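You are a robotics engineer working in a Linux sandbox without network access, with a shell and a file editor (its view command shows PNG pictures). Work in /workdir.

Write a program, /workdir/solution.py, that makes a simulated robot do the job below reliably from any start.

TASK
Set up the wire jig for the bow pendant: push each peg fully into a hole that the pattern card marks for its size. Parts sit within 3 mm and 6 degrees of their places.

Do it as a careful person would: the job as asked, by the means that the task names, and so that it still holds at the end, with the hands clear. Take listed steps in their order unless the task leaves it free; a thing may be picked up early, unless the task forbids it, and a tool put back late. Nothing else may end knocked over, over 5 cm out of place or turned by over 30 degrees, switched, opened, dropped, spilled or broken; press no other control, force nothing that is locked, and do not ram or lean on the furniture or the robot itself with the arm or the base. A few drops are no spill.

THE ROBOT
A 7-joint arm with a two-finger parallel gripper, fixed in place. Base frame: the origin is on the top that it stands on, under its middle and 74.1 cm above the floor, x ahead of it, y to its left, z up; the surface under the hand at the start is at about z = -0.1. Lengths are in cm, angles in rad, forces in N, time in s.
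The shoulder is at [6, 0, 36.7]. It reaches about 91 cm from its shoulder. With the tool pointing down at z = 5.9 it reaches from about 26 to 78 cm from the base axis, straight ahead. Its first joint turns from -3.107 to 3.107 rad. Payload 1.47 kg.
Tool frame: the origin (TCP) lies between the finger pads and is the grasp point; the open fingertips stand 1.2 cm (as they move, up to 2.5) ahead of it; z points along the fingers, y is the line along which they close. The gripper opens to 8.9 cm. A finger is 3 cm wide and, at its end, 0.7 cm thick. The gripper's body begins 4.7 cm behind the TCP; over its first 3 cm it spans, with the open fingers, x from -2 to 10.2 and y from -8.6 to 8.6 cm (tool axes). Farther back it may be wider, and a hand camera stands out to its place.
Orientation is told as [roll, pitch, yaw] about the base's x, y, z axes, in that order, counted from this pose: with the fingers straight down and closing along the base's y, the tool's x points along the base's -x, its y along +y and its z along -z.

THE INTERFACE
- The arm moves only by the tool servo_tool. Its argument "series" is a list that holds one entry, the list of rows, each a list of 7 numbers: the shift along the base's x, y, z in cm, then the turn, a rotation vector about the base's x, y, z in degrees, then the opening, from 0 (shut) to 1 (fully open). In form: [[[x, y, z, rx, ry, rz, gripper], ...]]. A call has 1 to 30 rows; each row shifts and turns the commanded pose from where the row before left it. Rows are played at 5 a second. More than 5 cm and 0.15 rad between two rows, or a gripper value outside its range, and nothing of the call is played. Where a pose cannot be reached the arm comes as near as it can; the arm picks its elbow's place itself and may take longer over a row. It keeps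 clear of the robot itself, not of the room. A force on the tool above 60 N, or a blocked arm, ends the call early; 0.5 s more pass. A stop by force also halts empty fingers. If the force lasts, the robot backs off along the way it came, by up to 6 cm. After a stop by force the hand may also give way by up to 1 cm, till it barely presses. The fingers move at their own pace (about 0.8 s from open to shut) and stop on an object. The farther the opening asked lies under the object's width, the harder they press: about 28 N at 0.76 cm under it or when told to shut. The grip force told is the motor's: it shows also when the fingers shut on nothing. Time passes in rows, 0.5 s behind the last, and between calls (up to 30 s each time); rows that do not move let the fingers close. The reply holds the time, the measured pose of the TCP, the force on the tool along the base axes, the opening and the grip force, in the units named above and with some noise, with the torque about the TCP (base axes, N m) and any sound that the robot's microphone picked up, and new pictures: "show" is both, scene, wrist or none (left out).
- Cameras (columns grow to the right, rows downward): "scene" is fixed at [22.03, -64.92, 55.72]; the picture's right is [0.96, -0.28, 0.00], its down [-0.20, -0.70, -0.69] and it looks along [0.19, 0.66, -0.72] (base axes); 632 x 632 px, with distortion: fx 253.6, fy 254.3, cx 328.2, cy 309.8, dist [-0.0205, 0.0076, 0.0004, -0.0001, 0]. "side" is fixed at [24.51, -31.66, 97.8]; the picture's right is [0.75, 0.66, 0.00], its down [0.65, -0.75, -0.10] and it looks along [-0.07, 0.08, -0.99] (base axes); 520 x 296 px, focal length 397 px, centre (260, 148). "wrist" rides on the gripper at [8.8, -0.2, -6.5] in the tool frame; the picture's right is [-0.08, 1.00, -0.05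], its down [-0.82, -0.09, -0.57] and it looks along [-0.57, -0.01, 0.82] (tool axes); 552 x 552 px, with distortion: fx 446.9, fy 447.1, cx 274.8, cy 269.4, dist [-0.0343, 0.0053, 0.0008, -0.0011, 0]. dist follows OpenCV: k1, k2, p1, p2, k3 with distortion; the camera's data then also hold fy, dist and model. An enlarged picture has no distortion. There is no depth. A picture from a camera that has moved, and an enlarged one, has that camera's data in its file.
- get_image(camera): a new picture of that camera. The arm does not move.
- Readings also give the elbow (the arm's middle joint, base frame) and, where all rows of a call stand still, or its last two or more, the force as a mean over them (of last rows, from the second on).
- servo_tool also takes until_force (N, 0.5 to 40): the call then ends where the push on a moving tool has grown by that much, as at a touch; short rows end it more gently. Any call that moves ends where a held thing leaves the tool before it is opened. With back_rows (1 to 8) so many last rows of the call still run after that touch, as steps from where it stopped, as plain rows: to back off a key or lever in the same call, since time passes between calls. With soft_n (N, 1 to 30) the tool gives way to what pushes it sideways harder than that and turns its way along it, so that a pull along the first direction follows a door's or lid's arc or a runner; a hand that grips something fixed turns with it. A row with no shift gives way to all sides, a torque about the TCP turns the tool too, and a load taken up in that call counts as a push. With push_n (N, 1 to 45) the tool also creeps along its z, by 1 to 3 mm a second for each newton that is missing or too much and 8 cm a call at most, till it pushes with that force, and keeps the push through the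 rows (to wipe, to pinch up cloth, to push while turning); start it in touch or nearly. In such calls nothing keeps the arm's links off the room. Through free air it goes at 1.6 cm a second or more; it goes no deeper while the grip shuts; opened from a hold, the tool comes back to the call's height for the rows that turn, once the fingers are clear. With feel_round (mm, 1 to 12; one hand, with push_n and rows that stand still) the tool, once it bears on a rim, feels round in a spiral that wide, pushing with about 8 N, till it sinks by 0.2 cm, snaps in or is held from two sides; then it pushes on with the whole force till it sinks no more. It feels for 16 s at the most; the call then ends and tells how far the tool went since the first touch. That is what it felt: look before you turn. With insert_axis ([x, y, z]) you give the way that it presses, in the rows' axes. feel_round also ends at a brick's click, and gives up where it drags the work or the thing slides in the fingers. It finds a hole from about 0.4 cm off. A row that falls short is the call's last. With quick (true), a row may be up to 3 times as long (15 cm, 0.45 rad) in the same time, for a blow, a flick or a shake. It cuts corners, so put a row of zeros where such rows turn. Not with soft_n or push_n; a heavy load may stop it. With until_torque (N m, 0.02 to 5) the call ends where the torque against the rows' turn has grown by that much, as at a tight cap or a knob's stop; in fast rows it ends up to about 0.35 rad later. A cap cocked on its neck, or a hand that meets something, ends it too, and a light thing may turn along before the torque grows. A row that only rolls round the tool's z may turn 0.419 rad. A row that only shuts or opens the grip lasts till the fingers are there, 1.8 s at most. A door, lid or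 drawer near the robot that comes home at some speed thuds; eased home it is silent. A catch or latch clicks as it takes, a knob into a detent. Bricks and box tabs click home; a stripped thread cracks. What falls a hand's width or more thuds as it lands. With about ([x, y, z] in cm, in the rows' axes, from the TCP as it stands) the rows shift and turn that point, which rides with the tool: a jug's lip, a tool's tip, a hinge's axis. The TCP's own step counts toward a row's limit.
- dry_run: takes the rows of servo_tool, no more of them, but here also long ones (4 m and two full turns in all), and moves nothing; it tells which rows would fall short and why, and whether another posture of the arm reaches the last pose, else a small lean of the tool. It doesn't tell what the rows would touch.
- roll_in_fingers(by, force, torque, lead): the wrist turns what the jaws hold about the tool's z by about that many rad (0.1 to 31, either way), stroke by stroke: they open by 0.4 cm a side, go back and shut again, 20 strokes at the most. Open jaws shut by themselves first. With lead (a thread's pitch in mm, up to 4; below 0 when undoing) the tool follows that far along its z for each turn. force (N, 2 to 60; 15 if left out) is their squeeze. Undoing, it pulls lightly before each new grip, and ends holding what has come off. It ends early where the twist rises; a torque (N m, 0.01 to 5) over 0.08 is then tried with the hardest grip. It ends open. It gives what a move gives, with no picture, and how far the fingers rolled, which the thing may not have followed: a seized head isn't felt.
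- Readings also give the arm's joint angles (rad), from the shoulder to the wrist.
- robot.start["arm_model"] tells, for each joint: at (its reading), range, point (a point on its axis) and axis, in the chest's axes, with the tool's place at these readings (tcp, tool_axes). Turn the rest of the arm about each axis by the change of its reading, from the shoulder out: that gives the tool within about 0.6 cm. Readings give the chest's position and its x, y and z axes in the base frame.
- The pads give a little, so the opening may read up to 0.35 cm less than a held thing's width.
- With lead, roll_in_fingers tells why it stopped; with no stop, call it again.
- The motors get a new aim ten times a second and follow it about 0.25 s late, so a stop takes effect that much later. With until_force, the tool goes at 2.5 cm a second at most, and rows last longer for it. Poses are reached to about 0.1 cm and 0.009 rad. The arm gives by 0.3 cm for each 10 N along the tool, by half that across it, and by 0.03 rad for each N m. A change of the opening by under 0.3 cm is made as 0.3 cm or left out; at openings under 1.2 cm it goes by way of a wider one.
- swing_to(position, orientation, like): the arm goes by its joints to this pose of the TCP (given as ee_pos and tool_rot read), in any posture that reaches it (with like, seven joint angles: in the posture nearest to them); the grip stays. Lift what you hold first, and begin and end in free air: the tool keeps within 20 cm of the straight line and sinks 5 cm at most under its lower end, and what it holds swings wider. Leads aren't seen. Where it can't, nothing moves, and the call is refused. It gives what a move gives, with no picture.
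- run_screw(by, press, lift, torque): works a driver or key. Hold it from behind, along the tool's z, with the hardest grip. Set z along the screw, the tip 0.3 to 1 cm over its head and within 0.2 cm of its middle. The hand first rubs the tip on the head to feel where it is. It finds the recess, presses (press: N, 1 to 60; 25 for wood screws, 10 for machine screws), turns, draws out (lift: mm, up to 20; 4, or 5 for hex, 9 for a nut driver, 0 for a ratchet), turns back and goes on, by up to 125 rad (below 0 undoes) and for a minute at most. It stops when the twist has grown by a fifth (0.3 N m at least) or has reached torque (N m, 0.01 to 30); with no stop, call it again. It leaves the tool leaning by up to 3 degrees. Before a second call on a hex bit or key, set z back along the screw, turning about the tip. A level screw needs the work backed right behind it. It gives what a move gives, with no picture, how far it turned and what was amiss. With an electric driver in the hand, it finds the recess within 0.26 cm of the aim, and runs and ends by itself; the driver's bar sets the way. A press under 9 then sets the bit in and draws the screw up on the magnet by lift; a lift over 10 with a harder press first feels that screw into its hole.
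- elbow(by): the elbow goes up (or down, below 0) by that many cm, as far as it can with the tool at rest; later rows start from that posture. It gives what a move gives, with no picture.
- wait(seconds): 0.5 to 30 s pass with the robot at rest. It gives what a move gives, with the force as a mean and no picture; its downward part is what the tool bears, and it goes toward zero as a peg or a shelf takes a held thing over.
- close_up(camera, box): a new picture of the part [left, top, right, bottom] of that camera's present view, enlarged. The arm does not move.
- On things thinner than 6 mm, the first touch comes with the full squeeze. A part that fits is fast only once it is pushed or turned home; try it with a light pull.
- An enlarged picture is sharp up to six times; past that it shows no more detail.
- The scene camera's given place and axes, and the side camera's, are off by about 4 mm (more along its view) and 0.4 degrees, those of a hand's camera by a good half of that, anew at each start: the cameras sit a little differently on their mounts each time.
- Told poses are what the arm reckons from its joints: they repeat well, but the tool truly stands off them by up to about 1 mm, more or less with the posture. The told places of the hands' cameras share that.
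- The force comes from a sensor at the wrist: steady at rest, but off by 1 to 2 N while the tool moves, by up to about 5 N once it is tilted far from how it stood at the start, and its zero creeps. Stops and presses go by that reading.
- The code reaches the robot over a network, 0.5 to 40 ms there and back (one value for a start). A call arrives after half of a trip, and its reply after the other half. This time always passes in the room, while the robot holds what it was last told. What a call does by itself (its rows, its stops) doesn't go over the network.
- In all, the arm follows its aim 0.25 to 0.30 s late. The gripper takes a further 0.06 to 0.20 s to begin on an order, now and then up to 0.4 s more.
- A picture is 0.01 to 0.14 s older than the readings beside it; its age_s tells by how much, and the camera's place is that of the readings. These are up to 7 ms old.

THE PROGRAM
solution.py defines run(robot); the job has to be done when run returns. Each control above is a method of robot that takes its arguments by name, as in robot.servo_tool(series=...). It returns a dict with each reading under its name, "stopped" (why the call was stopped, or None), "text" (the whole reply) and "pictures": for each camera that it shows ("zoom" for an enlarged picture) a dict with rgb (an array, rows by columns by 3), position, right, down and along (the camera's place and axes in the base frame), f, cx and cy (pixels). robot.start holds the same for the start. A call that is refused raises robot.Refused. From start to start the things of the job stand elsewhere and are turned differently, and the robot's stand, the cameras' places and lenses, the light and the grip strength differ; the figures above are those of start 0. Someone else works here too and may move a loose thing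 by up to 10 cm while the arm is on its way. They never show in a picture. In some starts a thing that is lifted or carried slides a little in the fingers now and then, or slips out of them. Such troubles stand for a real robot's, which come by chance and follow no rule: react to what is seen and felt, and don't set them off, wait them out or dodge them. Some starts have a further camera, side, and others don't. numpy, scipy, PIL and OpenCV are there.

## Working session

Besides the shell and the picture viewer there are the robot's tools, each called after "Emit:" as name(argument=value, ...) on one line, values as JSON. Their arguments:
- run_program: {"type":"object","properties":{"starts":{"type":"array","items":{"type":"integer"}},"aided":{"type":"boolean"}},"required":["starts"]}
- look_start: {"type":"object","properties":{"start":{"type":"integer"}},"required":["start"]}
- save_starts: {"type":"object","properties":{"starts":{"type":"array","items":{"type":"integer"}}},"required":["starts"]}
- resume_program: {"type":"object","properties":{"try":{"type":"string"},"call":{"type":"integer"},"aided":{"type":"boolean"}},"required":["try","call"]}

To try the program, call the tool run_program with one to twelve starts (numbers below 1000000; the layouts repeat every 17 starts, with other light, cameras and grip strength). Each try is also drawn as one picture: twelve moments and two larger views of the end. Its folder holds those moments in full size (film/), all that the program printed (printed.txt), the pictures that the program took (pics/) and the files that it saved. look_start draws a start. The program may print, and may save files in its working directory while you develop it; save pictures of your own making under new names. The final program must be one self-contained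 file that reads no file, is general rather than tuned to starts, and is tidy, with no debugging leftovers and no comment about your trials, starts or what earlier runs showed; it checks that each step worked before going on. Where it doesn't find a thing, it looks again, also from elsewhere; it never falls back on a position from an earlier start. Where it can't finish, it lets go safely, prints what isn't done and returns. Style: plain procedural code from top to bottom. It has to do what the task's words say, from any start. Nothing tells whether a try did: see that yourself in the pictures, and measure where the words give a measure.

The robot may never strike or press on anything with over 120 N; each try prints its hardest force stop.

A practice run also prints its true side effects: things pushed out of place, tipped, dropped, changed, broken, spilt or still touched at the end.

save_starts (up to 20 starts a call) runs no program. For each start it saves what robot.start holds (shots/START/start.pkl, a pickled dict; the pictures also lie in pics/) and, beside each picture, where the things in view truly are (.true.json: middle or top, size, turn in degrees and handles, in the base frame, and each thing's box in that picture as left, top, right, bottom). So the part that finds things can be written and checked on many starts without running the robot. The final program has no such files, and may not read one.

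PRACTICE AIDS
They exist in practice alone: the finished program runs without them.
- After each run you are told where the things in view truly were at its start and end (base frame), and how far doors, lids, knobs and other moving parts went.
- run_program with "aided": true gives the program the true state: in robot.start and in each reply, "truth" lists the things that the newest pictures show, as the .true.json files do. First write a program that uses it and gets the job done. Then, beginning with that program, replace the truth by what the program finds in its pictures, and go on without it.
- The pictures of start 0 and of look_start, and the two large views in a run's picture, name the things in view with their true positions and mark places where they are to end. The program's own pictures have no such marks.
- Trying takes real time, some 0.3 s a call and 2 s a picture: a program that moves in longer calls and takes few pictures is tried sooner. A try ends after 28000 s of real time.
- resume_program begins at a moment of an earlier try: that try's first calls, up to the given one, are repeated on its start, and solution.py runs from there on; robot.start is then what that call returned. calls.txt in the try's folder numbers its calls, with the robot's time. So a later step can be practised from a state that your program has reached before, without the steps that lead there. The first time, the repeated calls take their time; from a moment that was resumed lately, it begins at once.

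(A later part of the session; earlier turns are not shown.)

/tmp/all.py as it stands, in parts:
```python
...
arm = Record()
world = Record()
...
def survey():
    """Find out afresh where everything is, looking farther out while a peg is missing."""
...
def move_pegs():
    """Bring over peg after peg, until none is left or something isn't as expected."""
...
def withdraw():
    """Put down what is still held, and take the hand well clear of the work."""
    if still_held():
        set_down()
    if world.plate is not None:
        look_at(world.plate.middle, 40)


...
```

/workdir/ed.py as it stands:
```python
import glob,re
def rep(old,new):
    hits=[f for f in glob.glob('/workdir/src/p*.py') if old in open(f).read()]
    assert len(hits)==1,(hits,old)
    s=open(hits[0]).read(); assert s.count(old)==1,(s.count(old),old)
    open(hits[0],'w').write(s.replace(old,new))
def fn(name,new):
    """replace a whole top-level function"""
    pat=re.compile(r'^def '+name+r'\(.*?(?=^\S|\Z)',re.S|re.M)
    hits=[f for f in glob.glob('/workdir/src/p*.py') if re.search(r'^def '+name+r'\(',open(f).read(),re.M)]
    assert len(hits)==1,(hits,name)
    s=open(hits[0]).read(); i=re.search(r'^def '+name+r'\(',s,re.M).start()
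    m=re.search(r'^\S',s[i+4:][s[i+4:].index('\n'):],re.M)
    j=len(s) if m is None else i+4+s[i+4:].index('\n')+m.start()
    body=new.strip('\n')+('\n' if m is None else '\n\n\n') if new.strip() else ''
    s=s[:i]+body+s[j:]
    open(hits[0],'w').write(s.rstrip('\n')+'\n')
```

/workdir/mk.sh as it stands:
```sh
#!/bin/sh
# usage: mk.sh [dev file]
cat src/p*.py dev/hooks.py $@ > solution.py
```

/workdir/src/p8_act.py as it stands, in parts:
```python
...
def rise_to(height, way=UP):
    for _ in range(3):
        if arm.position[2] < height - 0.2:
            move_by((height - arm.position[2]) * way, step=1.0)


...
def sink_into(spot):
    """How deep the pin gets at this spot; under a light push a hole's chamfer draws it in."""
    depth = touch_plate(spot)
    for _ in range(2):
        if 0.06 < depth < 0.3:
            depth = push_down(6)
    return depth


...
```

```bash
cd /workdir && grep -E "loose|PICK|survey" runs/029_start135/log.txt | cut -c1-110 | head -24; echo; grep -E "loose|PICK|survey|GONE" runs/027_start135/log.txt | cut -c1-110 | head -28; grep STOP runs/029_start135/log.txt | cut -c1-160 | sort -k2 | uniq -f1 -c; grep -n -B32 -A12 "PRESS FAILED" runs/029_start152/log.txt | cut -c1-170
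```

```text
[15] survey placed 0 0
[27]   loose 1 [35.04  3.22  1.49] [0. 0. 1.] 0.76 5.97
[27]   loose 1 [33.73 -5.48  1.52] [0. 0. 1.] 0.73 5.94
[27]   loose 0 [26.59  6.55  1.52] [0. 0. 1.] 0.7 5.59
[27]   loose 0 [ 16.34 -34.33   1.52] [0. 0. 1.] 0.69 6.87
[27]   loose 2 [20.76  7.3   1.55] [0. 0. 1.] 0.72 4.83
[27]   loose 1 [ 22.89 -48.04   1.55] [-0.  0.  1.] 0.72 4.74
[27]   loose 0 [ 31.04 -39.53   1.46] [0. 0. 1.] 0.71 4.0
[27]   loose 1 [  6.29 -44.47   0.39] [-0.97 -0.26  0.  ] 0.78 4.33
[27]   loose 2 [ 29.5  -35.46   1.55] [0. 0. 1.] 0.73 4.7
[27]   loose 0 [ 32.83 -44.02   0.19] [ 1.   -0.07  0.  ] 0.71 4.0
[27]   loose 0 [30.88  8.36  0.19] [0.07 1.   0.  ] 0.69 6.59
[27]   loose 0 [29.42 -7.04  0.19] [-0.24 -0.97  0.  ] 0.65 6.01
[27] PICK 1 [  6.29 -44.47   0.39] [-0.97 -0.26  0.  ] cost 2.7 seat [-0.4  -0.    2.63] [-0.62 -0.   -0.79] [
[30] PICK 0 [29.42 -7.04  0.19] [-0.24 -0.97  0.  ] cost 7.81 seat [-0.2   0.    2.21] [-1. -0. -0.] [-0.28  0
[34]   loose 0 [  2.93 -35.91   0.22] [-0.87 -0.5   0.  ] 0.77 3.0
[34] PICK 0 [  2.93 -35.91   0.22] [-0.87 -0.5   0.  ] cost 3.3 seat [-0.6   0.    2.77] [-0.56  0.   -0.83] [
[36] PICK 0 [ 32.83 -44.02   0.19] [ 1.   -0.07  0.  ] cost 5.75 seat [-0.8  -0.    2.14] [-1.    0.    0.07] 
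[40]   loose 0 [ 11.87 -54.02   0.22] [ 1.  0. -0.] 0.76 3.0
[40] PICK 0 [ 11.87 -54.02   0.22] [ 1.  0. -0.] cost 3.24 seat [-0.6   0.    2.77] [-0.56  0.   -0.83] [-1.04
[42] PICK 0 [30.88  8.36  0.19] [0.07 1.   0.  ] cost 5.62 seat [-0.   -0.    2.14] [ 0.99  0.   -0.14] [ 0.42
[46]   loose 0 [  3.03 -36.12   0.19] [-1.  0.  0.] 0.77 3.0
[46] PICK 0 [  3.03 -36.12   0.19] [-1.  0.  0.] cost 3.53 seat [-0.6  -0.    2.84] [-0.56  0.   -0.83] [-2.22
[49] PICK 1 [33.73 -5.48  1.52] [0. 0. 1.] cost 0.52 seat [0.4  0.   1.93] [ 0.  0. -1.] [-0.2   0.08 -0.    2

[16] survey placed 0 0
[28]   loose 1 [35.01  3.23  1.56] [0. 0. 1.] 0.72 6.0
[28]   loose 1 [33.71 -5.48  1.56] [0. 0. 1.] 0.72 5.94
[28]   loose 0 [ 16.34 -34.32   1.53] [0. 0. 1.] 0.66 6.87
[28]   loose 0 [26.55  6.54  1.56] [0. 0. 1.] 0.7 5.62
[28]   loose 2 [20.72  7.25  1.57] [-0.  0.  1.] 0.71 4.83
[28]   loose 1 [ 22.9  -48.05   1.56] [-0.  0.  1.] 0.71 4.77
[28]   loose 0 [ 32.81 -44.02   0.2 ] [ 1.   -0.07  0.  ] 0.71 4.0
[28]   loose 1 [  6.24 -44.48   0.4 ] [-0.97 -0.26  0.  ] 0.77 4.45
[28]   loose 0 [30.85  8.33  0.23] [ 0.04  1.   -0.  ] 0.68 6.64
[28]   loose 2 [ 29.49 -35.46   1.56] [0. 0. 1.] 0.69 4.24
[28]   loose 0 [ 31.03 -39.51   1.5 ] [0. 0. 1.] 0.69 4.0
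[28]   loose 0 [29.38 -7.07  0.23] [-0.23 -0.97 -0.  ] 0.64 6.03
[28] PICK 1 [  6.24 -44.48   0.4 ] [-0.97 -0.26  0.  ] cost 2.7 seat [-0.4  -0.    2.63] [-0.62 -0.   -0.79] [
[30] PICK 0 [29.38 -7.07  0.23] [-0.23 -0.97 -0.  ] cost 7.98 seat [-0.2  -0.    2.14] [-1. -0. -0.] [-0.28  0
[34]   loose 0 [ 27.79 -56.63   0.2 ] [-1.  0.  0.] 0.76 3.0
[34] PICK 0 [ 27.79 -56.63   0.2 ] [-1.  0.  0.] cost 3.12 seat [-0.6  -0.    2.84] [-0.56  0.   -0.83] [-1.65
[36] PICK 0 [ 32.81 -44.02   0.2 ] [ 1.   -0.07  0.  ] cost 5.77 seat [-0.8  -0.    2.14] [-1.    0.    0.07] 
[40]   loose 0 [ 12.   -53.97   0.2 ] [1. 0. 0.] 0.74 3.0
[40] PICK 0 [ 12.   -53.97   0.2 ] [1. 0. 0.] cost 3.22 seat [-0.6   0.    2.84] [-0.56  0.   -0.83] [-1.03  1
[43] PICK 0 [30.85  8.33  0.23] [ 0.04  1.   -0.  ] cost 5.54 seat [0.2  0.   2.14] [ 0.99 -0.   -0.14] [ 0.42
[47]   loose 0 [ 37.22 -50.25   0.14] [-0.85 -0.52 -0.  ] 0.73 3.0
[47] PICK 0 [ 37.22 -50.25   0.14] [-0.85 -0.52 -0.  ] cost 3.23 seat [-0.6  -0.    2.91] [-0.56 -0.   -0.83] 
[53] PICK 1 [33.71 -5.48  1.56] [0. 0. 1.] cost 0.5 seat [0.4  0.   1.93] [ 0.  0. -1.] [-0.2   0.07 -0.    2.
[55] PICK 2 [ 29.49 -35.46   1.56] [0. 0. 1.] cost 0.12 seat [-0.2   0.    1.93] [ 0.  0. -1.] [-0.98  0.36 -0
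[58] PICK 0 [ 16.34 -34.32   1.53] [0. 0. 1.] cost 0.3 seat [-0.8   0.    1.93] [ 0.  0. -1.] [-1.27  0.21 -0.
[60] PICK 0 [ 31.03 -39.51   1.5 ] [0. 0. 1.] cost 0.65 seat [1.   0.   1.86] [ 0.  0. -1.] [-0.99  0.47 -0.  
[62] PICK 0 [26.55  6.54  1.56] [0. 0. 1.] cost 1.72 seat [ 1.   -0.    1.86] [ 0.  0. -1.] [ 0.15  0.26  0.28
      6 [29] STOP stopped in row 10: the force on the tool changed by as much as was asked; the commanded pose now lies on the row's line, as far along as the tool got
     10 [36] STOP stopped in row 11: the force on the tool changed by as much as was asked; the commanded pose now lies on the row's line, as far along as the tool got
      6 [30] STOP stopped in row 12: the force on the tool changed by as much as was asked; the commanded pose now lies on the row's line, as far along as the tool got
      2 [51] STOP stopped in row 13: the force on the tool changed by as much as was asked; the commanded pose now lies on the row's line, as far along as the tool got
      2 [31] STOP stopped in row 15: the force on the tool changed by as much as was asked; the commanded pose now lies on the row's line, as far along as the tool got
      1 [37] STOP stopped in row 16: the force on the tool changed by as much as was asked; the commanded pose now lies on the row's line, as far along as the tool got
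      2 [12] STOP stopped in row 17: the force on the tool changed by as much as was asked; the commanded pose now lies on the row's line, as far along as the tool got
      1 [49] STOP stopped in row 1: the held thing left the tool; the commanded pose is now the measured one
     11 [30] STOP stopped in row 2: the held thing left the tool; the commanded pose is now the measured one
      2 [66] STOP stopped in row 3: the force on the tool changed by as much as was asked; the commanded pose now lies on the row's line, as far along as the tool got
      9 [29] STOP stopped in row 4: the force on the tool changed by as much as was asked; the commanded pose now lies on the row's line, as far along as the tool got
      1 [68] STOP stopped in row 4: the held thing left the tool; the commanded pose is now the measured one
      8 [30] STOP stopped in row 5: the force on the tool changed by as much as was asked; the commanded pose now lies on the row's line, as far along as the tool got
      3 [51] STOP stopped in row 6: the force on the tool changed by as much as was asked; the commanded pose now lies on the row's line, as far along as the tool got
      5 [42] STOP stopped in row 7: the force on the tool changed by as much as was asked; the commanded pose now lies on the row's line, as far along as the tool got
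      4 [29] STOP stopped in row 8: the force on the tool changed by as much as was asked; the commanded pose now lies on the row's line, as far along as the tool got
      4 [30] STOP stopped in row 9: the force on the tool changed by as much as was asked; the commanded pose now lies on the row's line, as far along as the tool got
333-[69]   press 0.43 [ 0.72 -1.01 17.35] [-0.15  0.14 -0.22]
334-[69]   press 0.28 [ 1.31 -1.15 19.95] [-0.15  0.13 -0.37]
335-[69]   press 0.15 [ 1.9  -1.07 20.22] [-0.2   0.12 -0.5 ]
336-[69]   press -0.05 [ 2.21 -1.39 20.86] [-0.2   0.11 -0.7 ]
337-[69]   press -0.12 [ 1.86 -2.5  23.72] [-0.15  0.14 -0.77]
338-[69]   press -0.13 [ 3.39  0.43 30.77] [-0.15  0.13 -0.78]
339-[69]   press -0.14 [ 2.48 -1.46 36.48] [-0.13  0.13 -0.79]
340-[69]   PRESSED True -0.14 23.72 36.48 [-0.13  0.13 -0.79]
341-[69] STOP stopped in row 3: the held thing left the tool; the commanded pose is now the measured one
342-[69] PICK 1 [ 22.91 -48.06   1.55] [0. 0. 1.] cost 0.34 seat [-0.6   0.    1.93] [ 0.  0. -1.] [-1.24  0.56  0.    2.06  0.    0.53  0.33]
343-[70]   glimpse 0.66 1.0 [-0.04  0.04 -0.04] 
344-[70]   down [ 0.02  0.09 -0.05] 
345-[70]   way [array([ 22., -32.,  10.]), array([ 21., -15.,  11.]), array([ 22., -14.,   9.])]
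346-[71]   held 0.66 [0.03 0.   0.   0.  ] 0.68 [ 0.03 -0.02  0.   -0.02]
347-[71]   over D3  [-1.1   0.22  0.46  2.65  2.81 -0.3   2.29]
348-[71]   plate 15 39 0.34 [0.01 0.05 0.  ]
349-[71] STOP stopped in row 11: the force on the tool changed by as much as was asked; the commanded pose now lies on the row's line, as far along as the tool got
350-[71]   push 3.5 0.17 [0.3 0.2 0.2]
351-[71] STOP stopped in row 4: the force on the tool changed by as much as was asked; the commanded pose now lies on the row's line, as far along as the tool got
352-[71]   push 6 0.19 [ 0.3 -0.1  0.1]
353-[71] STOP stopped in row 4: the force on the tool changed by as much as was asked; the commanded pose now lies on the row's line, as far along as the tool got
354-[71]   push 6 0.19 [0.1 0.  0.1]
355-[71] STOP stopped in row 9: the force on the tool changed by as much as was asked; the commanded pose now lies on the row's line, as far along as the tool got
356-[71]   press 0.59 [ 0.51 -0.41  5.96] [-0.07  0.08 -0.02]
357-[71] STOP stopped in row 1: the held thing left the tool; the commanded pose is now the measured one
358-[71] STOP stopped in row 10: the force on the tool changed by as much as was asked; the commanded pose now lies on the row's line, as far along as the tool got
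359-[71]   press 0.47 [0.81 0.52 5.79] [-0.11  0.11 -0.06]
360-[71]   press 0.43 [0.84 1.55 9.78] [-0.11  0.14 -0.1 ]
361-[71]   press 0.33 [ 1.24  1.02 14.35] [-0.1   0.27 -0.2 ]
362-[71]   press 0.28 [ 0.98  0.65 17.96] [-0.1   0.29 -0.25]
363-[71]   press 0.11 [ 1.55  0.82 19.  ] [-0.15  0.37 -0.42]
364-[71] STOP stopped in row 3: the held thing left the tool; the commanded pose is now the measured one
365:[71] PRESS FAILED
366-[71]   way [array([ 20., -15.,  13.]), array([ 28., -24.,  24.]), array([ 29., -22.,  20.])]
367-[72]   plate 33 45 0.09 [0.   0.01 0.  ]
368-[74]   plate 94 135 0.27 [-0.01  0.    0.  ]
369-[74] survey placed 11 11
370-[77]   way [array([27., 20., 21.]), array([35., 19., 21.])]
371-[80]   way [array([ 35., -15.,  20.]), array([ 34., -30.,  20.])]
372-[86] box [23.49  0.68  0.55] [19.89  9.84  1.84] 0.44 0.87 4.3
373-[86] box [ 19.8  -41.16   0.55] [19.89  9.84  1.84] 0.44 0.88 4.9
374-[86] box [24.4  10.58  0.54] [20.25 10.02  1.87] 0.18 0.34 3.9
375-[86] box [19.73 16.51  0.02] [20.67 10.23  1.91] 0.16 0.3 3.7
376-[86] box [31.45 17.66  0.98] [8.8  8.8  2.64] 0.28 0.81 4.0
377-[86] box [19.63 11.7   0.21] [10.29 10.29  3.09] 0.16 0.24 4.0
```

```bash
cd /workdir && grep -E "loose|PICK|survey|glimpse" runs/029_start135/log.txt | cut -c1-190 | tail -20; echo; grep -E "loose|PICK|survey|GONE|glimpse" runs/027_start135/log.txt | cut -c1-190 | sed -n '33,50p';  sed -n '378,420p' runs/029_start152/log.txt | grep -v STOP | cut -c1-150
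```

```text
[46]   loose 0 [  3.03 -36.12   0.19] [-1.  0.  0.] 0.77 3.0
[46] PICK 0 [  3.03 -36.12   0.19] [-1.  0.  0.] cost 3.53 seat [-0.6  -0.    2.84] [-0.56  0.   -0.83] [-2.22  0.64  0.08  2.18  0.82  1.14 -2.82]
[47]   glimpse 0.8 1.0 [-0.02  0.   -0.08] 
[49] PICK 1 [33.73 -5.48  1.52] [0. 0. 1.] cost 0.52 seat [0.4  0.   1.93] [ 0.  0. -1.] [-0.2   0.08 -0.    2.89 -0.    0.17 -2.56]
[50]   glimpse 0.7 0.88 [0.   0.   0.04] 
[51] PICK 2 [ 29.5  -35.46   1.55] [0. 0. 1.] cost 0.1 seat [-0.2   0.    1.93] [ 0.  0. -1.] [-0.98  0.36 -0.    2.41 -0.    0.37 -2.29]
[52]   glimpse 0.77 1.0 [0.   0.   0.06] 
[53] PICK 0 [ 16.34 -34.33   1.52] [0. 0. 1.] cost 0.28 seat [-0.8   0.    1.93] [ 0.  0. -1.] [-1.27  0.21 -0.    2.67 -0.    0.26 -2.58]
[54]   glimpse 0.75 1.0 [0.   0.   0.04] 
[55] PICK 0 [ 31.04 -39.53   1.46] [0. 0. 1.] cost 0.74 seat [1.   0.   1.86] [ 0.  0. -1.] [-0.99  0.47 -0.    2.22 -0.    0.45  2.15]
[56]   glimpse 0.73 1.0 [0.1 0.  0. ] 
[57] PICK 0 [26.59  6.55  1.52] [0. 0. 1.] cost 1.73 seat [ 1.   -0.    1.86] [ 0.  0. -1.] [ 0.15  0.26  0.28  2.61  2.89 -0.29 -0.91]
[58]   glimpse 0.74 1.0 [-0.1   0.14  0.  ] 
[60] PICK 2 [20.76  7.3   1.55] [0. 0. 1.] cost 2.74 seat [1.4  0.   2.77] [-0.47  0.   -0.88] [ 0.31 -0.02  0.    2.91  0.22  0.74  0.12]
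[61]   glimpse 0.76 1.0 [-0.06  0.04  0.  ] 
[63] PICK 1 [35.04  3.22  1.49] [0. 0. 1.] cost 0.46 seat [-0.8   0.    1.93] [ 0.  0. -1.] [ 0.11  0.11 -0.    2.84 -0.    0.19  0.11]
[64]   glimpse 0.7 1.0 [-0.1   0.04 -0.04] 
[66] PICK 1 [ 22.89 -48.04   1.55] [-0.  0.  1.] cost 0.39 seat [-0.6   0.    1.93] [ 0.  0. -1.] [-1.24  0.56 -0.    2.06 -0.    0.53  0.33]
[67]   glimpse 0.63 1.0 [-0.04  0.06 -0.1 ] 
[71] survey placed 12 12

[55] PICK 2 [ 29.49 -35.46   1.56] [0. 0. 1.] cost 0.12 seat [-0.2   0.    1.93] [ 0.  0. -1.] [-0.98  0.36 -0.    2.41 -0.    0.37 -2.29]
[56]   glimpse 0.76 1.0 [0.   0.14 0.18] 
[58] PICK 0 [ 16.34 -34.32   1.53] [0. 0. 1.] cost 0.3 seat [-0.8   0.    1.93] [ 0.  0. -1.] [-1.27  0.21 -0.    2.67 -0.    0.26 -2.58]
[59]   glimpse 0.76 1.0 [-0.04 -0.04 -0.04] 
[60] PICK 0 [ 31.03 -39.51   1.5 ] [0. 0. 1.] cost 0.65 seat [1.   0.   1.86] [ 0.  0. -1.] [-0.99  0.47 -0.    2.23 -0.    0.45  2.15]
[61]   glimpse 0.73 1.0 [ 0.1  -0.06 -0.06] 
[62] PICK 0 [26.55  6.54  1.56] [0. 0. 1.] cost 1.72 seat [ 1.   -0.    1.86] [ 0.  0. -1.] [ 0.15  0.26  0.28  2.61  2.89 -0.29 -0.91]
[63]   glimpse 0.73 1.0 [ 0.    0.14 -0.1 ] 
[64] PICK 2 [20.72  7.25  1.57] [-0.  0.  1.] cost 2.86 seat [1.4  0.   2.84] [-0.47  0.   -0.88] [ 0.31 -0.03  0.    2.91  0.21  0.74  0.12]
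[65]   glimpse 0.78 1.0 [0.12 0.1  0.08] 
[68]   loose 2 [13.72 10.91  0.64] [ 0. -0. -1.] 0.71 2.0
[71]   loose 2 [13.76 10.91  0.65] [-0. -0. -1.] 0.7 2.66
[71] PICK 1 [35.01  3.23  1.56] [0. 0. 1.] cost 0.32 seat [-0.8   0.    1.93] [ 0.  0. -1.] [ 0.11  0.1  -0.    2.85 -0.    0.19  0.11]
[72]   glimpse 0.72 1.0 [-0.1   0.06 -0.1 ] 
[73] PICK 1 [ 22.9  -48.05   1.56] [-0.  0.  1.] cost 0.35 seat [-0.6   0.    1.93] [ 0.  0. -1.] [-1.24  0.56 -0.    2.06 -0.    0.53  0.33]
[74]   glimpse 0.64 1.0 [ 0.   0.1 -0.1] 
[78]   loose 2 [12.61 11.67  0.68] [ 0.  0. -1.] 0.74 1.59
[81]   loose 2 [12.14 11.83  0.65] [ 0.  0. -1.] 0.77 2.65
[86] boxes [array([23.49,  0.68,  0.55]), array([ 19.8 , -41.16,   0.55]), array([31.45, 17.66,  0.98]), array([31.45, 17.66,  3.58])]
[86]   loose 1 [ 21.06 -14.39   2.36] [0. 0. 1.] 0.81 5.71
[86] PICK 1 [ 21.06 -14.39   2.36] [0. 0. 1.] cost 0.94 seat [-0.    0.    2.42] [-0.36  0.   -0.93] [-0.59 -0.01 -0.01  2.87 -0.36  0.62 -0.27]
[87]   glimpse 0.86 0.9 [-0.04 -0.04 -0.14] 
[87]   down [0.01 0.04 0.08] 
[88]   held 0.72 [0. 0. 0. 0.] 0.72 [0. 0. 0. 0.]
[88]   over D3  [-0.62 -0.01  0.02  2.87 -0.36  0.62 -0.27]
[88]   plate 15 33 0.28 [-0.   -0.05  0.  ]
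[88]   push 3.5 0.12 [0.2 0.5 0.5]
[88]   push 6 0.2 [ 0.5  0.5 -0.1]
[88]   push 6 0.2 [0.1 0.5 0.3]
[88]   press 0.63 [ 0.66 -1.18  6.19] [ 0.03  0.02 -0.02]
[88]   press 0.6 [ 1.04 -1.27  8.67] [ 0.01 -0.01 -0.05]
[88]   press 0.42 [ 1.69 -1.32 13.  ] [-0.05  0.   -0.23]
[88]   press 0.37 [ 0.4  -1.45  6.23] [ 0.01 -0.01 -0.02]
[88]   press 0.31 [ 1.33 -1.56 11.08] [ 0.    0.04 -0.08]
[88]   press 0.25 [ 1.67 -1.   17.22] [ 0.02 -0.03 -0.14]
[88]   press 0.17 [ 0.92 -2.27 18.14] [ 0.04  0.01 -0.22]
[88]   press -0.12 [ 1.56 -1.12 17.1 ] [ 0.01  0.02 -0.5 ]
[88]   press -0.14 [ 2.08 -2.07 24.04] [ 0.02 -0.01 -0.52]
[88]   press -0.16 [ 1.93 -0.96 31.59] [ 0.03 -0.03 -0.54]
[88]   PRESSED True -0.16 18.14 31.59 [ 0.03 -0.03 -0.54]
[89]   plate 32 45 0.25 [-0.01  0.05  0.  ]
[91]   plate 87 135 0.29 [-0.01 -0.    0.  ]
[91] survey placed 12 12
[92] END None 984.29 129.08
```

```bash
cd /workdir && grep -E "^\[6[4-8]\]" runs/027_start135/log.txt | cut -c1-200; echo; cat runs/028_start135/log.txt | cut -c1-250 | head -30; cat runs/028_start135/printed.txt | cut -c1-250| head -30; tail -30 runs/028_start135/solution.py
```

```text
[64]   held 0.68 [-0.03 -0.04  0.    0.  ] 0.7 [-0.03 -0.04  0.    0.02]
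[64]   over E4  [-1.11  0.21  0.31  2.65  2.91 -0.29 -0.84]
[64]   plate 19 31 0.32 [0.01 0.01 0.  ]
[64] STOP stopped in row 11: the force on the tool changed by as much as was asked; the commanded pose now lies on the row's line, as far along as the tool got
[64]   push 3.5 0.19 [-0.1 -0.1 -1.4]
[64] STOP stopped in row 7: the force on the tool changed by as much as was asked; the commanded pose now lies on the row's line, as far along as the tool got
[64]   push 6 0.29 [ 0.1 -0.3 -1.1]
[64] STOP stopped in row 5: the force on the tool changed by as much as was asked; the commanded pose now lies on the row's line, as far along as the tool got
[64]   push 6 0.29 [0.4 0.2 0.5]
[64] STOP stopped in row 12: the force on the tool changed by as much as was asked; the commanded pose now lies on the row's line, as far along as the tool got
[64]   press 0.39 [ 0.07 -0.37  4.61] [ 0.01  0.04 -0.09]
[64]   press 0.22 [ 0.23 -1.03  7.26] [-0.03  0.09 -0.26]
[64]   press 0.04 [ 0.47 -1.18  7.98] [-0.05  0.13 -0.44]
[64]   press -0.1 [ 1.52 -0.36  8.08] [-0.05  0.17 -0.58]
[64]   press -0.11 [ 1.51 -1.67 14.34] [-0.05  0.18 -0.59]
[64]   press -0.11 [ 1.48 -1.06 21.39] [-0.04  0.18 -0.59]
[64]   PRESSED True -0.11 12 21.39 [-0.04  0.18 -0.59]
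[64] STOP stopped in row 2: the held thing left the tool; the commanded pose is now the measured one
[64] PICK 2 [20.72  7.25  1.57] [-0.  0.  1.] cost 2.86 seat [1.4  0.   2.84] [-0.47  0.   -0.88] [ 0.31 -0.03  0.    2.91  0.21  0.74  0.12]
[65]   glimpse 0.78 1.0 [0.12 0.1  0.08] 
[65]   down [0.03 0.03 0.08] 
[65] WIDTH 1.48 2.25 [0.53 0.13 0.04]
[68]   loose 2 [13.72 10.91  0.64] [ 0. -0. -1.] 0.71 2.0

hover 3.28 ([20.8, 7.3, 1.0], 0, array([3.86, 0.  , 7.3 ]))
2.2 3.28 ([13.8, 11.0, 1.0], 180, array([-3.73, -3.69,  8.18]))
down 3.28 ([13.8, 11.0, 1.0], 180, array([-4.71, -3.7 ,  6.29]))
shut 1.48 ([13.8, 11.0, 1.0], 180, array([-4.71, -3.7 ,  6.28]))
shut 1.48 ([13.8, 11.0, 1.0], 180, array([-4.71, -3.7 ,  6.28]))
    T = [t for t in DEV.truth if t['name'].endswith(' peg')]
    if not T: return ''
    c = peg.middle - 0.45 * world.scale * peg.axis
    t = min(T, key=lambda t: norm(c - t['centre']))
    return f"err {c - t['centre']} tilt {math.degrees(math.acos(np.clip(peg.axis[2], -1, 1))):.0f}/{t['tilt']}"
_keep = keep
def keep(picture):
    _keep(picture)
    if DEV.n > 300: trace('END guard', time.time() - DEV.t0); raise SystemError('picture guard')

import base64,zlib
def run(robot):
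    a,w=pickle.loads(zlib.decompress(base64.b64decode("eJy1WQtYE8faDhAgXAQvlFrwCig3sYGEO7gjIYQaC4JSQLExJIsJhiTmogItgoiIRLGwouIN6wWpyi9a643jBrUHlYuAHLVWUUFRAUUrKqLVs8mGjVpFn//5/32eZDLvN7P7vd/MvN/sJJO8jjSKpL1+RFxUZBksVyAqW7EyRZo6mcOTyODJKUqRQsiVybipiMqSI4N5ErFcIVPyFEgRojLWtkRUpmI+3qQIYZNyEIZBIpKLRCMubAO2aQ4iMFYZ8xWpUljTxTDJD8lbiVuNVAZBSERExLQ32KX9YpMUSGIew+8yvcePWfMcLbwH29R63IaejG2WcHJfQoaPj2dUi0ngm5zKnHGmd9ANK245Jk7rhZw221bdczdWI1h3lYlImCJUyBEBWWCqcUdgRjjDNlyBCIblMaThZRU/FDubqnUloGmvdhRlRJVG8l9D79sv75AGm19uh86ZBm+KuUEB79svjfc9PaTvOfplSRe9udD0H3bcMalwkeQjjhnhju3BR2MkSLepYN1KWw5py9kh4GM47thoHQFP9UKstoMaAVwTCk49dXEFt9KwhuOp6u6oo2NyFkTg/UvCAF3b3lrdprFPnf5RXFt98g3Q3C2hoBnV3lfA0hESCMXz4c8h9P71CHJupTgdauuB4ImSrq7th6EBS2J/9MGYpeWQfOPvtNN1bWjsrf2ppVfuQ/41Ucui99Witpu2nrtufR+6NPKlyZ9lbVB0VeG91rZO6PTIwwwF+Tp0rnJ1Hd38IvqtQ4Dg26RWlHy5ZVOrSzfkbZVkYldOQ2evftrrWs4gnlf1OmHbmzc9qJbQEM0K4EglcqFCKBF/gJdRjpbVSO0o9OrDgg8DhIfFTHsX7pIPRsYIj8xKRrguEqgHY1RXm48bxPWKobqVM4j6QKQGPNXZifpAf+0zTSVSWIyNBiIwVJnIeVwRV4YtN4HVuwtOMPyfy41BYZDGLOoxMwfICqyViiyARXwkQmWZLBGKFRxYJpPIPjjEeCj8rswtKfn+WPBJ9XBZG9rshu6O+uVO0QsXaGHeukb0BzvUseL5xS9XRUCN4+cVSk6GQS8MZk6/TO8/qXXbXASL5Ry5QJikGCTaEf31bMP4wxBlWkMpaUg91HdI/RJqa8GZm2lvoVDKPjheA/MwPNVfVVP/pgeaVelZ1B6RCKULVIE3LqZB42LXtHXMSkSPp1qv6cfsU/YWX+n1DoIOnVotutKchlYVslgV7sHoLsn65mbMjk98bWwGi8qvZxed3GZ3AUq9P9GTsm8zuvnMuAMyQSV03ckkax3DVLc+6yBD91zbPxru6tpV4bcnKyTYEHw8HtpZd4EOnrlo7jIKL5WO2tk3WAz4+dNrhwV1Q69uFkhOhfHR7PM1z7aPaUWP7ET9VjtMRUdWnM3uxtaCNWVTRfWKhdDYicUWVZg9v2dazIr7InQr7+4Mo6BubdwFCbmIivIZS8XQ5KwRpZ4OdvpbUALJo0G3+5aF1mm4syry4KsE8/lWehmJGdANzTsPlT/bLERLhC4FMya0omyPU2vU5jPQ0+yw2g7MZ3PK6tIl++VQ09TljYsx+5Ozs5Xmj8QomOVG9Q7AfVYZLxbyFQKEBcyDpTsumwerjJMkMh48iPda3exqgvCyEtV8Rx09qRsnzdQbpLNGE3Y8ctCJdgtkqZUJe/Vb8/aT/M3st37vWnsA/TX+6bGrq7pQltESCyeXmyg98whYhunni9L5hzrlh9GZxePXKBfmQ8UHLRfuy9+LincYVBkPv4l2VEy4nb21S+uwUpPljaUirgLGkrcmJcsRlfVMYYpUBEdwU2C5lMvTZGnXaETT0iRFyOeLBouO3aK9XySIfUDLLhfy7Uia+sKDdV9kWz3Bo2OUyl2MCAIFUxiUtlS3yoO2r1BcYYylQgVPoDPh4mOoEx9juQgTMoQ1oG6fMUE6Nr3wnp1dg2Yf7evdoOgh5FFXRwfsH05E+oSETxCBRPTB53nonhfiRyaRlnxptSEuJwg0biX9XqSaSNCWbnxsF2kfBKzDH0cnv3QjcIH9f7YwKwPB9Me3boLkrwl83paj44JYgYD5rfBIfrcngceN3bzD63oAuL2d+/qZI53AZ2xfOtFVHgCyn8UzE+f4EHi4I698rFkAcGBHq+oL/Qgc7AqbZLvNH1Rvm3bR73wAgfs5u/2Ppbc/mNcbYrfTIJjA/zj1RdSDbwOA+uea85lHJxB4U+iLi+3t/uA1+2hcrLOe17l/X/vuaqo/CHq6p8OjeDKBV4er/2i09gfBF6YHLFum53Xs/I6Eml1+4JojM+vBMf10qZyee+NfgX4gfUnw2bjH3gRe3pCc+GuTL7Cr97Y+4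6LntX1GxJ1f5vuCY+Mnf/f1PD2vjc2egu1/+4C4RRO3lKwPIvAA8WjzZbZ+4MDuNY0pt50I3OsRafWSfb7gYeTS70NnuhK4m+y2tSTEF0x6Iem2O+VB4A69NYXwFR/gHUX915KRel4fWwbD+9ZsiCb7AHn/OHZkrp6XeZrM/psSbzA88qvC4yd9CdzwVcxWiOoNKncM+2PCM38C7//Rf7zPv+lgRp/ZuJ889Lw2fTXhtO0Nb1D6S8yl2UP1vIo2UcKGKL1B68wwvudSFwLPH9191sjCG4z62+cv04eTCDx72wV2fykdeFwcASQVVAJPH3+o4ZEPHdQ5W+ZeveNF4PIdxVF362hgwQ/kBuZoPa8FE9JarifSgHnTK5vKWXpevLK5sS19XqB8wtM5o1R6XnNcp149v8YLhKc9+Dn3dCCBvzoz6Ye9ZTSwtmLUNVaQI4H3hg19sz2YBhpihySP2etM4N1nn2RtuOgFLA1eP+/9Ss/r9rTL5AKhF5gQ8/wUHKrnda3ueG7OG09wprzHrCldz6slYqv5D+s8Ae/13RlBh/Trrq4xa7XM3RMYzry5vqxTv+7ORMNDhdVUUFp2pXW4g55XVUt4ESeWCsCrxgkZ8XpeWg3G0gaPK8PSezEus4KNH9fXC4cbtpQbhQHP1k0rX3J81aWkYf7hGW54oi/FBZTdbh21Ce3HtVWwEwfx1wELXFUFe1jQo+poPw85LCgfTErJPwY0VzccQ2MO1wWGXroByacWZ3xX2IVGaes9qKnWXo5C7onrt8b/Rkjtvulx99J+64KMtLWbWp6CA58Q0Wd5P1Ed+eGg+BsO+QTHSW2wOKLliAMNVMXfOMTwCwfLi1nLyx3dCTzT1cOXbxkOjj3+0rDuCZXAw16kHV9+kwWoIy1DTsfQCdzi3NngXb+yQNkU0rLjR3wJvHGDbfXvK1lgDNxbXflVIIGvE/BDOxJYYF3+PYPy9CkEPtvvYI2JJwuYxD8c1/gQEPhYContbMwCIaJ76tptIQQen4nM25XPAuPu95u/MnVSl6cv6HtApYIxM9raf+ewgJVP+6rOWjcCbx9Lnd9BY4GMajinu4ZK4Ht6fuw0obDA07vxv7e70gk8Ba1Ncb4WBkRWEcZ/5vsSuFfBV49ZB8JAOz2E2fwggMCffz9fIVgeBmbP8ck5FzmFwKsmH36+Mi4M3APrEm9eAQSe9dowvXxSGHCaVWB4LS+EwE8sWr/W+VAY+GVl8bDgA47EXMwMuzMiPDcMbPhPxk/uCjcCZ9rS1gvmhAHGT4coQzZTCdy8I9Mu7+swcPxIWTj5NY3APzrXc0aNP3+ZCfaQ1579qzqAwONjknd27mWCse7LKZ2OUwh8zISjzhaZTFDrErTz0SlA4O29xnvdZzGBSZBPaLc8hMBHp5Soy68yAd3Fa2RGnKO6x4yd9WuJE2gLusc4X8EEDkq7DaJRbgReZulT07mMCShcA5WHlErgomvZ0yximWBp7tNap2YagXvua6p3d2eCZ/vvW4yi+xL4s/SxUdPfhIKUluvsEcUBBH6CndIiuhgKbvc35Zv3BRN4pv2J2NVloaBiaPsd0n5A4Mwuyp/700PBfcfrOa/mhhD4Ut6WR+6GTHCypn4MSnJUp080L5oqHg1CaV3y6ZdCwT6b37buP+NK4GZG/s9Fv4SCemqkdQQmlgN4Q/OKtNUZoSA0lhHJ3E0j8KKfW/7eHx0KTvzoWxBE8SXwOJlDVsPEUOC10/0CLTmAwMeESMk9/QxQfn6stXtdMIG3DTuZa32BAdb25TkPWw8IfM8tCwvqDgaos1heYxkeQuA6ETWVchUKGHvpwySUbcgmscmYwJhgpTlWG4p9bLG6PVYfjZXjsY8j9tsZ+7iySUps88tN1OxstWKpthfnPjp2Tbc7NVGK5TAsfmsPaqx5nx5o/Pze7mVjk7DtIt44USThLZAjczEdLx7YNvNgsUI26EvFmdhVSWJfcCHyypN5u9uhV/UZpTZnbuleKgRcUdIgndGF1HV5txxBg2VL+Hf7R4Csmr4nVxMe4KI7qLw/vjCPy23vgTJV4onfcfVHLll4HX2ks3/WTpkilHNkEqWYj+QpE4lcduvjfn+70eDO62M0kDPldOLkwlB1kl/cS/klXbK49//Bt6MzfHfqzR6oMe+lVadEn650dfSOzv4xpgZv8RU8xWjCKlOeSKmZdm8P+GCka/PRU8uFEOg/sCZwabEnEK06eISz9OEnSe+dNyvaef8wMFC+kW/4+mufp59B+sG23V9eLLgODbNBC09wuwlyVngdfaizf84ga0n/b2gKJMeO7xRZgk/RrK/TXGQwUJZs1FwvdDSTR2EjoAu8sUgikcPvrDOyXJgGI2yDwTZQY474vLiZNRX0PPvrRkajGdiTE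Lv0cE8fNHD4IBzs9X3Q+W8i4/KFSrlOFVDFQt83QZ06VTBO4epfcEc8uGaV4Xp3wLRICC8e6JXdas/QHOriJlNsRcmVmHCs1Ac92QsLAdtwMIqVQ+C9dUfpIHb9xhc2RqNB09GOqXtH4jFM9tdE8FMEMz9EMBlour71iv4XziA5lMATGh67WTV16PBwAr8657bLbzEjcFrJ0zH8fUZYOyuVofCTJ5MGOpfwbewgQYhvX/xw0h0fMP4PGiPQJFz99jj/3wThnRF+Kwhih2m5Nuf+GYTh3AZ+09D3ggCrTKQiLg/mIwXarOWIZS0TLCu5YhnLlm2/FstqMlguH8SeIpQnaf7cKEBUlklcoQjmc+bLhFJNBkqO+jBPQhoozimR9lO7IdMEG9rE3durUmc4KZotWtHsuWt7i9y2VemYoyG7U96EF64NGrAPxETXX3uUtgLhEg7gZyZzERWZL+TBiMoG/wNJxhXzJSmTOVIhbwGWPlVDOZz5sBiWcRUSGYeHfSFFSDKC+ayy4XAShYp/WlUj3rsTb74PHVtDMxgsrCxCchBcCYa805togCVuheaoSzPrtmPPWTV06QqZx0LpVseWZLtGerUlV2UkFPOQVUPL5UtCq2hZccvsngf8eXX1VKXKXMCVc5RCsYLmhbBJKormJzwfE37N7sHuHbfee7g9hyNNXcJRinHenJkwzJ8JL1TCYu3ZWvJuDWPL99BpDj93GkXgQ0Zif2AUyTnaw3wlffAlk8cYatoFXvsE+ERuIR2MKEsrOasZLTbZVTtmiZqIqcxEXLmCI5dKFPicUa5AJv8XubhWIg==")))
    vars(arm).update(a); vars(world).update(w); world.shots=[]; arm.robot=robot
    for p in world.loose: p.shots=[]
    take_readings(robot.start)
    body()
def body():
    arm.joint_errors=getattr(arm,'joint_errors',np.zeros(7))
    axes=arm.axes; position=arm.position-HOVER*UP
    def T(t):
        r=rest(show='wrist'); keep(r['pictures']['wrist'])
        p=min((t for t in DEV.truth if t['name']=='large peg'),key=lambda t:norm(arm.position-t['centre']),default=None)
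        print(t,arm.width,p and (p['centre'],p['tilt'],(np.array(p['centre'])+0.45*UP-arm.position)@arm.axes))
    T('hover')
    seen=fit_peg(min(world.loose,key=lambda p:norm(p.middle-position)),[take_shot()],(0.05,0.025))
    position[:2]=(seen.middle-axes@[1.4,0,2.84])[:2]
    lower_to(position+2.2*UP,axes); T('2.2')
    move_to(position,axes,step=0.25,until_force=3); T('down')
    set_opening(1.45); T('shut'); T('shut')cat: runs/028_start135/log.txt: No such file or directory
```

```bash
cd /workdir && python3 - <<'E'
from ed import *
rep('''    for _ in range(2):
        is_home = lower_to''','''    for _ in range(3):
        is_home = lower_to''')
E
cat res.py; cat > dev/body.py <<'E'
def body():
    arm.joint_errors=getattr(arm,'joint_errors',np.zeros(7))
    world.loose=world.loose[:1]
    for k in range(3):
        survey()
        if len(world.pressed)==12: break
        move_pegs()
    print(len(world.pressed))
    withdraw()
E
python3 res.py runs/027_start135 75 dev/body.py
```

```text
"""usage: res.py rundir picture_index body.py  -> solution.py for resume_program"""
import sys,pickle,base64,glob,os,zlib
d,n,body=sys.argv[1],int(sys.argv[2]),sys.argv[3]
calls=sorted(int(os.path.basename(f).split('_')[0]) for f in glob.glob(d+'/pics/*_wrist.png'))[1:]
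x=pickle.load(open(f'{d}/k/{n:03d}.pkl','rb'))
blob=base64.b64encode(zlib.compress(pickle.dumps((x['arm'],x['world'])))).decode()
open('/tmp/res_tail.py','w').write(f'''
import base64,zlib
def run(robot):
    a,w=pickle.loads(zlib.decompress(base64.b64decode("{blob}")))
    vars(arm).update(a); vars(world).update(w); world.shots=[]; arm.robot=robot
    for p in world.loose: p.shots=[]
    take_readings(robot.start)
    body()
'''+open(body).read())
ref=sum(int(l[1:l.index(']')])<=n for l in open(d+'/log.txt') if 'REFUSED' in l)
os.system('./mk.sh /tmp/res_tail.py'); print('call',x.get('call'),x['tag'])
call 700 close
```

Emit:
resume_program(try="027_start135", call=690)

```text
start 135: the program ran to its end; ended at 1520 s after 144 calls; force stops 0; side effects: none; picture: runs/030_start135/film.png
truly, at the start (base frame, cm): wire jig plate middle [22.4, -19.4, 0.4], turned -101.0 degrees; small peg middle [30.9, 7.9, 0.2], turned -3.0 degrees; medium peg middle [35.1, 3.3, 1.0], turned -91.0 degrees; small peg middle [29.5, -6.6, 0.2], turned 164.0 degrees; large peg middle [20.8, 7.3, 1.0], turned -87.0 degrees; small peg middle [26.6, 6.6, 1.0], turned -77.0 degrees; medium peg middle [33.8, -5.5, 1.0], turned 148.0 degrees; medium peg middle [22.9, -48.1, 1.0], turned -54.0 degrees; small peg middle [16.3, -34.3, 1.0], turned -127.0 degrees; large peg middle [29.5, -35.5, 1.0], turned 127.0 degrees; small peg middle [31.0, -39.6, 1.0], turned 87.0 degrees; medium peg middle [6.7, -44.4, 0.4], turned -75.0 degrees; small peg middle [32.3, -44.0, 0.2], turned 86.0 degrees; pattern card middle [45.5, -23.4, 12.8], turned -96.0 degrees; brooch back middle [31.5, 17.7, 3.0], turned -63.0 degrees; steel bench block middle [31.5, 17.7, 0.9],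 turned -63.0 degrees
truly, at the end (base frame, cm): wire jig plate middle [22.4, -19.4, 0.4], turned -101.0 degrees; small peg middle [27.7, -15.8, 1.8], turned 59.0 degrees; medium peg middle [19.3, -23.4, 1.8], turned -151.0 degrees; small peg middle [17.6, -20.7, 1.8], turned 0.0 degrees; large peg middle [13.8, 8.5, 1.0], turned -160.0 degrees; small peg middle [18.4, -16.4, 1.8], turned -151.0 degrees; medium peg middle [26.8, -20.2, 1.8], turned 118.0 degrees; medium peg middle [21.1, -14.5, 1.8], turned 66.0 degrees; small peg middle [26.0, -24.6, 1.8], turned -143.0 degrees; large peg middle [23.4, -26.4, 1.8], turned 128.0 degrees; small peg middle [21.9, -10.1, 1.8], turned 147.0 degrees; medium peg middle [22.4, -19.4, 1.8], turned -90.0 degrees; small peg middle [18.5, -27.8, 1.8], turned 111.0 degrees; pattern card middle [45.5, -23.4, 12.8], turned -96.0 degrees; right peg block middle [19.7, -41.2, 0.5], turned -95.0 degrees; left peg block middle [23.5, 0.7, 0.5], turned -95.0 degrees
11
```

```bash
cd /workdir && sed -n '684,704p' runs/027_start135/calls.txt | cut -c1-150; ls runs | tail -2; grep -v -E "STOP|press |box |plate" runs/030_start135/log.txt | cut -c1-170 | head -70
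```

```text
684 1146.7 s swing_to
685 1148.2 s swing_to
686 1149.9 s swing_to
687 1151.5 s swing_to
688 1153.9 s servo_tool
689 1154.7 s servo_tool
690 1155.4 s servo_tool
691 1156.2 s servo_tool
692 1157.0 s servo_tool
693 1158.7 s servo_tool
694 1161.6 s servo_tool
695 1163.4 s servo_tool
696 1164.2 s servo_tool
697 1164.9 s servo_tool
698 1171.3 s swing_to
699 1173.3 s servo_tool
700 1174.1 s servo_tool
701 1180.4 s swing_to
702 1181.2 s servo_tool
703 1184.8 s swing_to
704 1185.5 s servo_tool
029_start152
030_start135
[3] survey placed 11 11
[15] boxes [array([23.45,  0.61,  0.58]), array([ 19.75, -41.17,   0.53]), array([31.43, 17.57,  0.95]), array([31.43, 17.57,  3.55])]
[15]   loose 2 [13.74 10.89  0.61] [ 0.  0. -1.] 0.62 4.22
[15] NO GRIP 2 [13.74 10.89  0.61] [ 0.  0. -1.]
[15]   nudges 1079 313 5
[15] NUDGE [13.74 10.89  0.61] namespace(position=array([15.41, 14.45,  2.56]), axes=array([[-0.59,  0.18, -0.79],
       [ 0.46,  0.88, -0.14],
       [ 0.67, -0.45, -0.6 ]]), joints=array([ 0.5 ,  0.53,  0.01,  2.34,  0.29,  1.18, -2.45]), stroke=array([ 0.81, -2.49,  0.  ]))
[15]   way [array([ 18., -14.,  13.]), array([22., 16.,  8.])]
[18]   loose 2 [13.42  9.97  0.64] [ 0.  0. -1.] 0.69 2.66
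[18] NO GRIP 2 [13.42  9.97  0.64] [ 0.  0. -1.]
[18]   nudges 810 191 3
[18] NUDGE [13.42  9.97  0.64] namespace(position=array([15.27, 12.86,  2.62]), axes=array([[-0.62, -0.21, -0.75],
       [-0.46,  0.88,  0.13],
       [ 0.63,  0.43, -0.65]]), joints=array([0.29, 0.4 , 0.  , 2.56, 0.41, 1.03, 2.64]), stroke=array([ 0.95, -2.14,  0.  ]))
[21]   loose 2 [13.88  8.36  0.68] [ 0. -0. -1.] 0.69 2.75
[21] NO GRIP 2 [13.88  8.36  0.68] [ 0. -0. -1.]
[21]   nudges 559 3 0
[21] NUDGE [13.88  8.36  0.68] None
[24] survey placed 11 11
[36] boxes [array([23.43,  0.59,  0.55]), array([ 19.75, -41.16,   0.56]), array([31.44, 17.58,  0.9 ]), array([31.44, 17.58,  3.5 ])]
[36]   loose 2 [13.78  8.4   0.71] [-0.  0. -1.] 0.6 3.58
[36] NO GRIP 2 [13.78  8.4   0.71] [-0.  0. -1.]
[36]   nudges 569 4 0
[36] NUDGE [13.78  8.4   0.71] None
[39] survey placed 11 11
[51] boxes [array([23.44,  0.61,  0.59]), array([ 19.75, -41.15,   0.55]), array([31.42, 17.58,  0.95]), array([31.42, 17.58,  3.55])]
[51]   loose 2 [13.86  8.31  0.71] [ 0. -0. -1.] 0.7 1.95
[54]   loose 2 [13.83  8.34  0.68] [-0. -0. -1.] 0.67 2.61
[54] NO GRIP 2 [13.83  8.34  0.68] [-0. -0. -1.]
[54]   nudges 539 3 0
[54] NUDGE [13.83  8.34  0.68] None
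```

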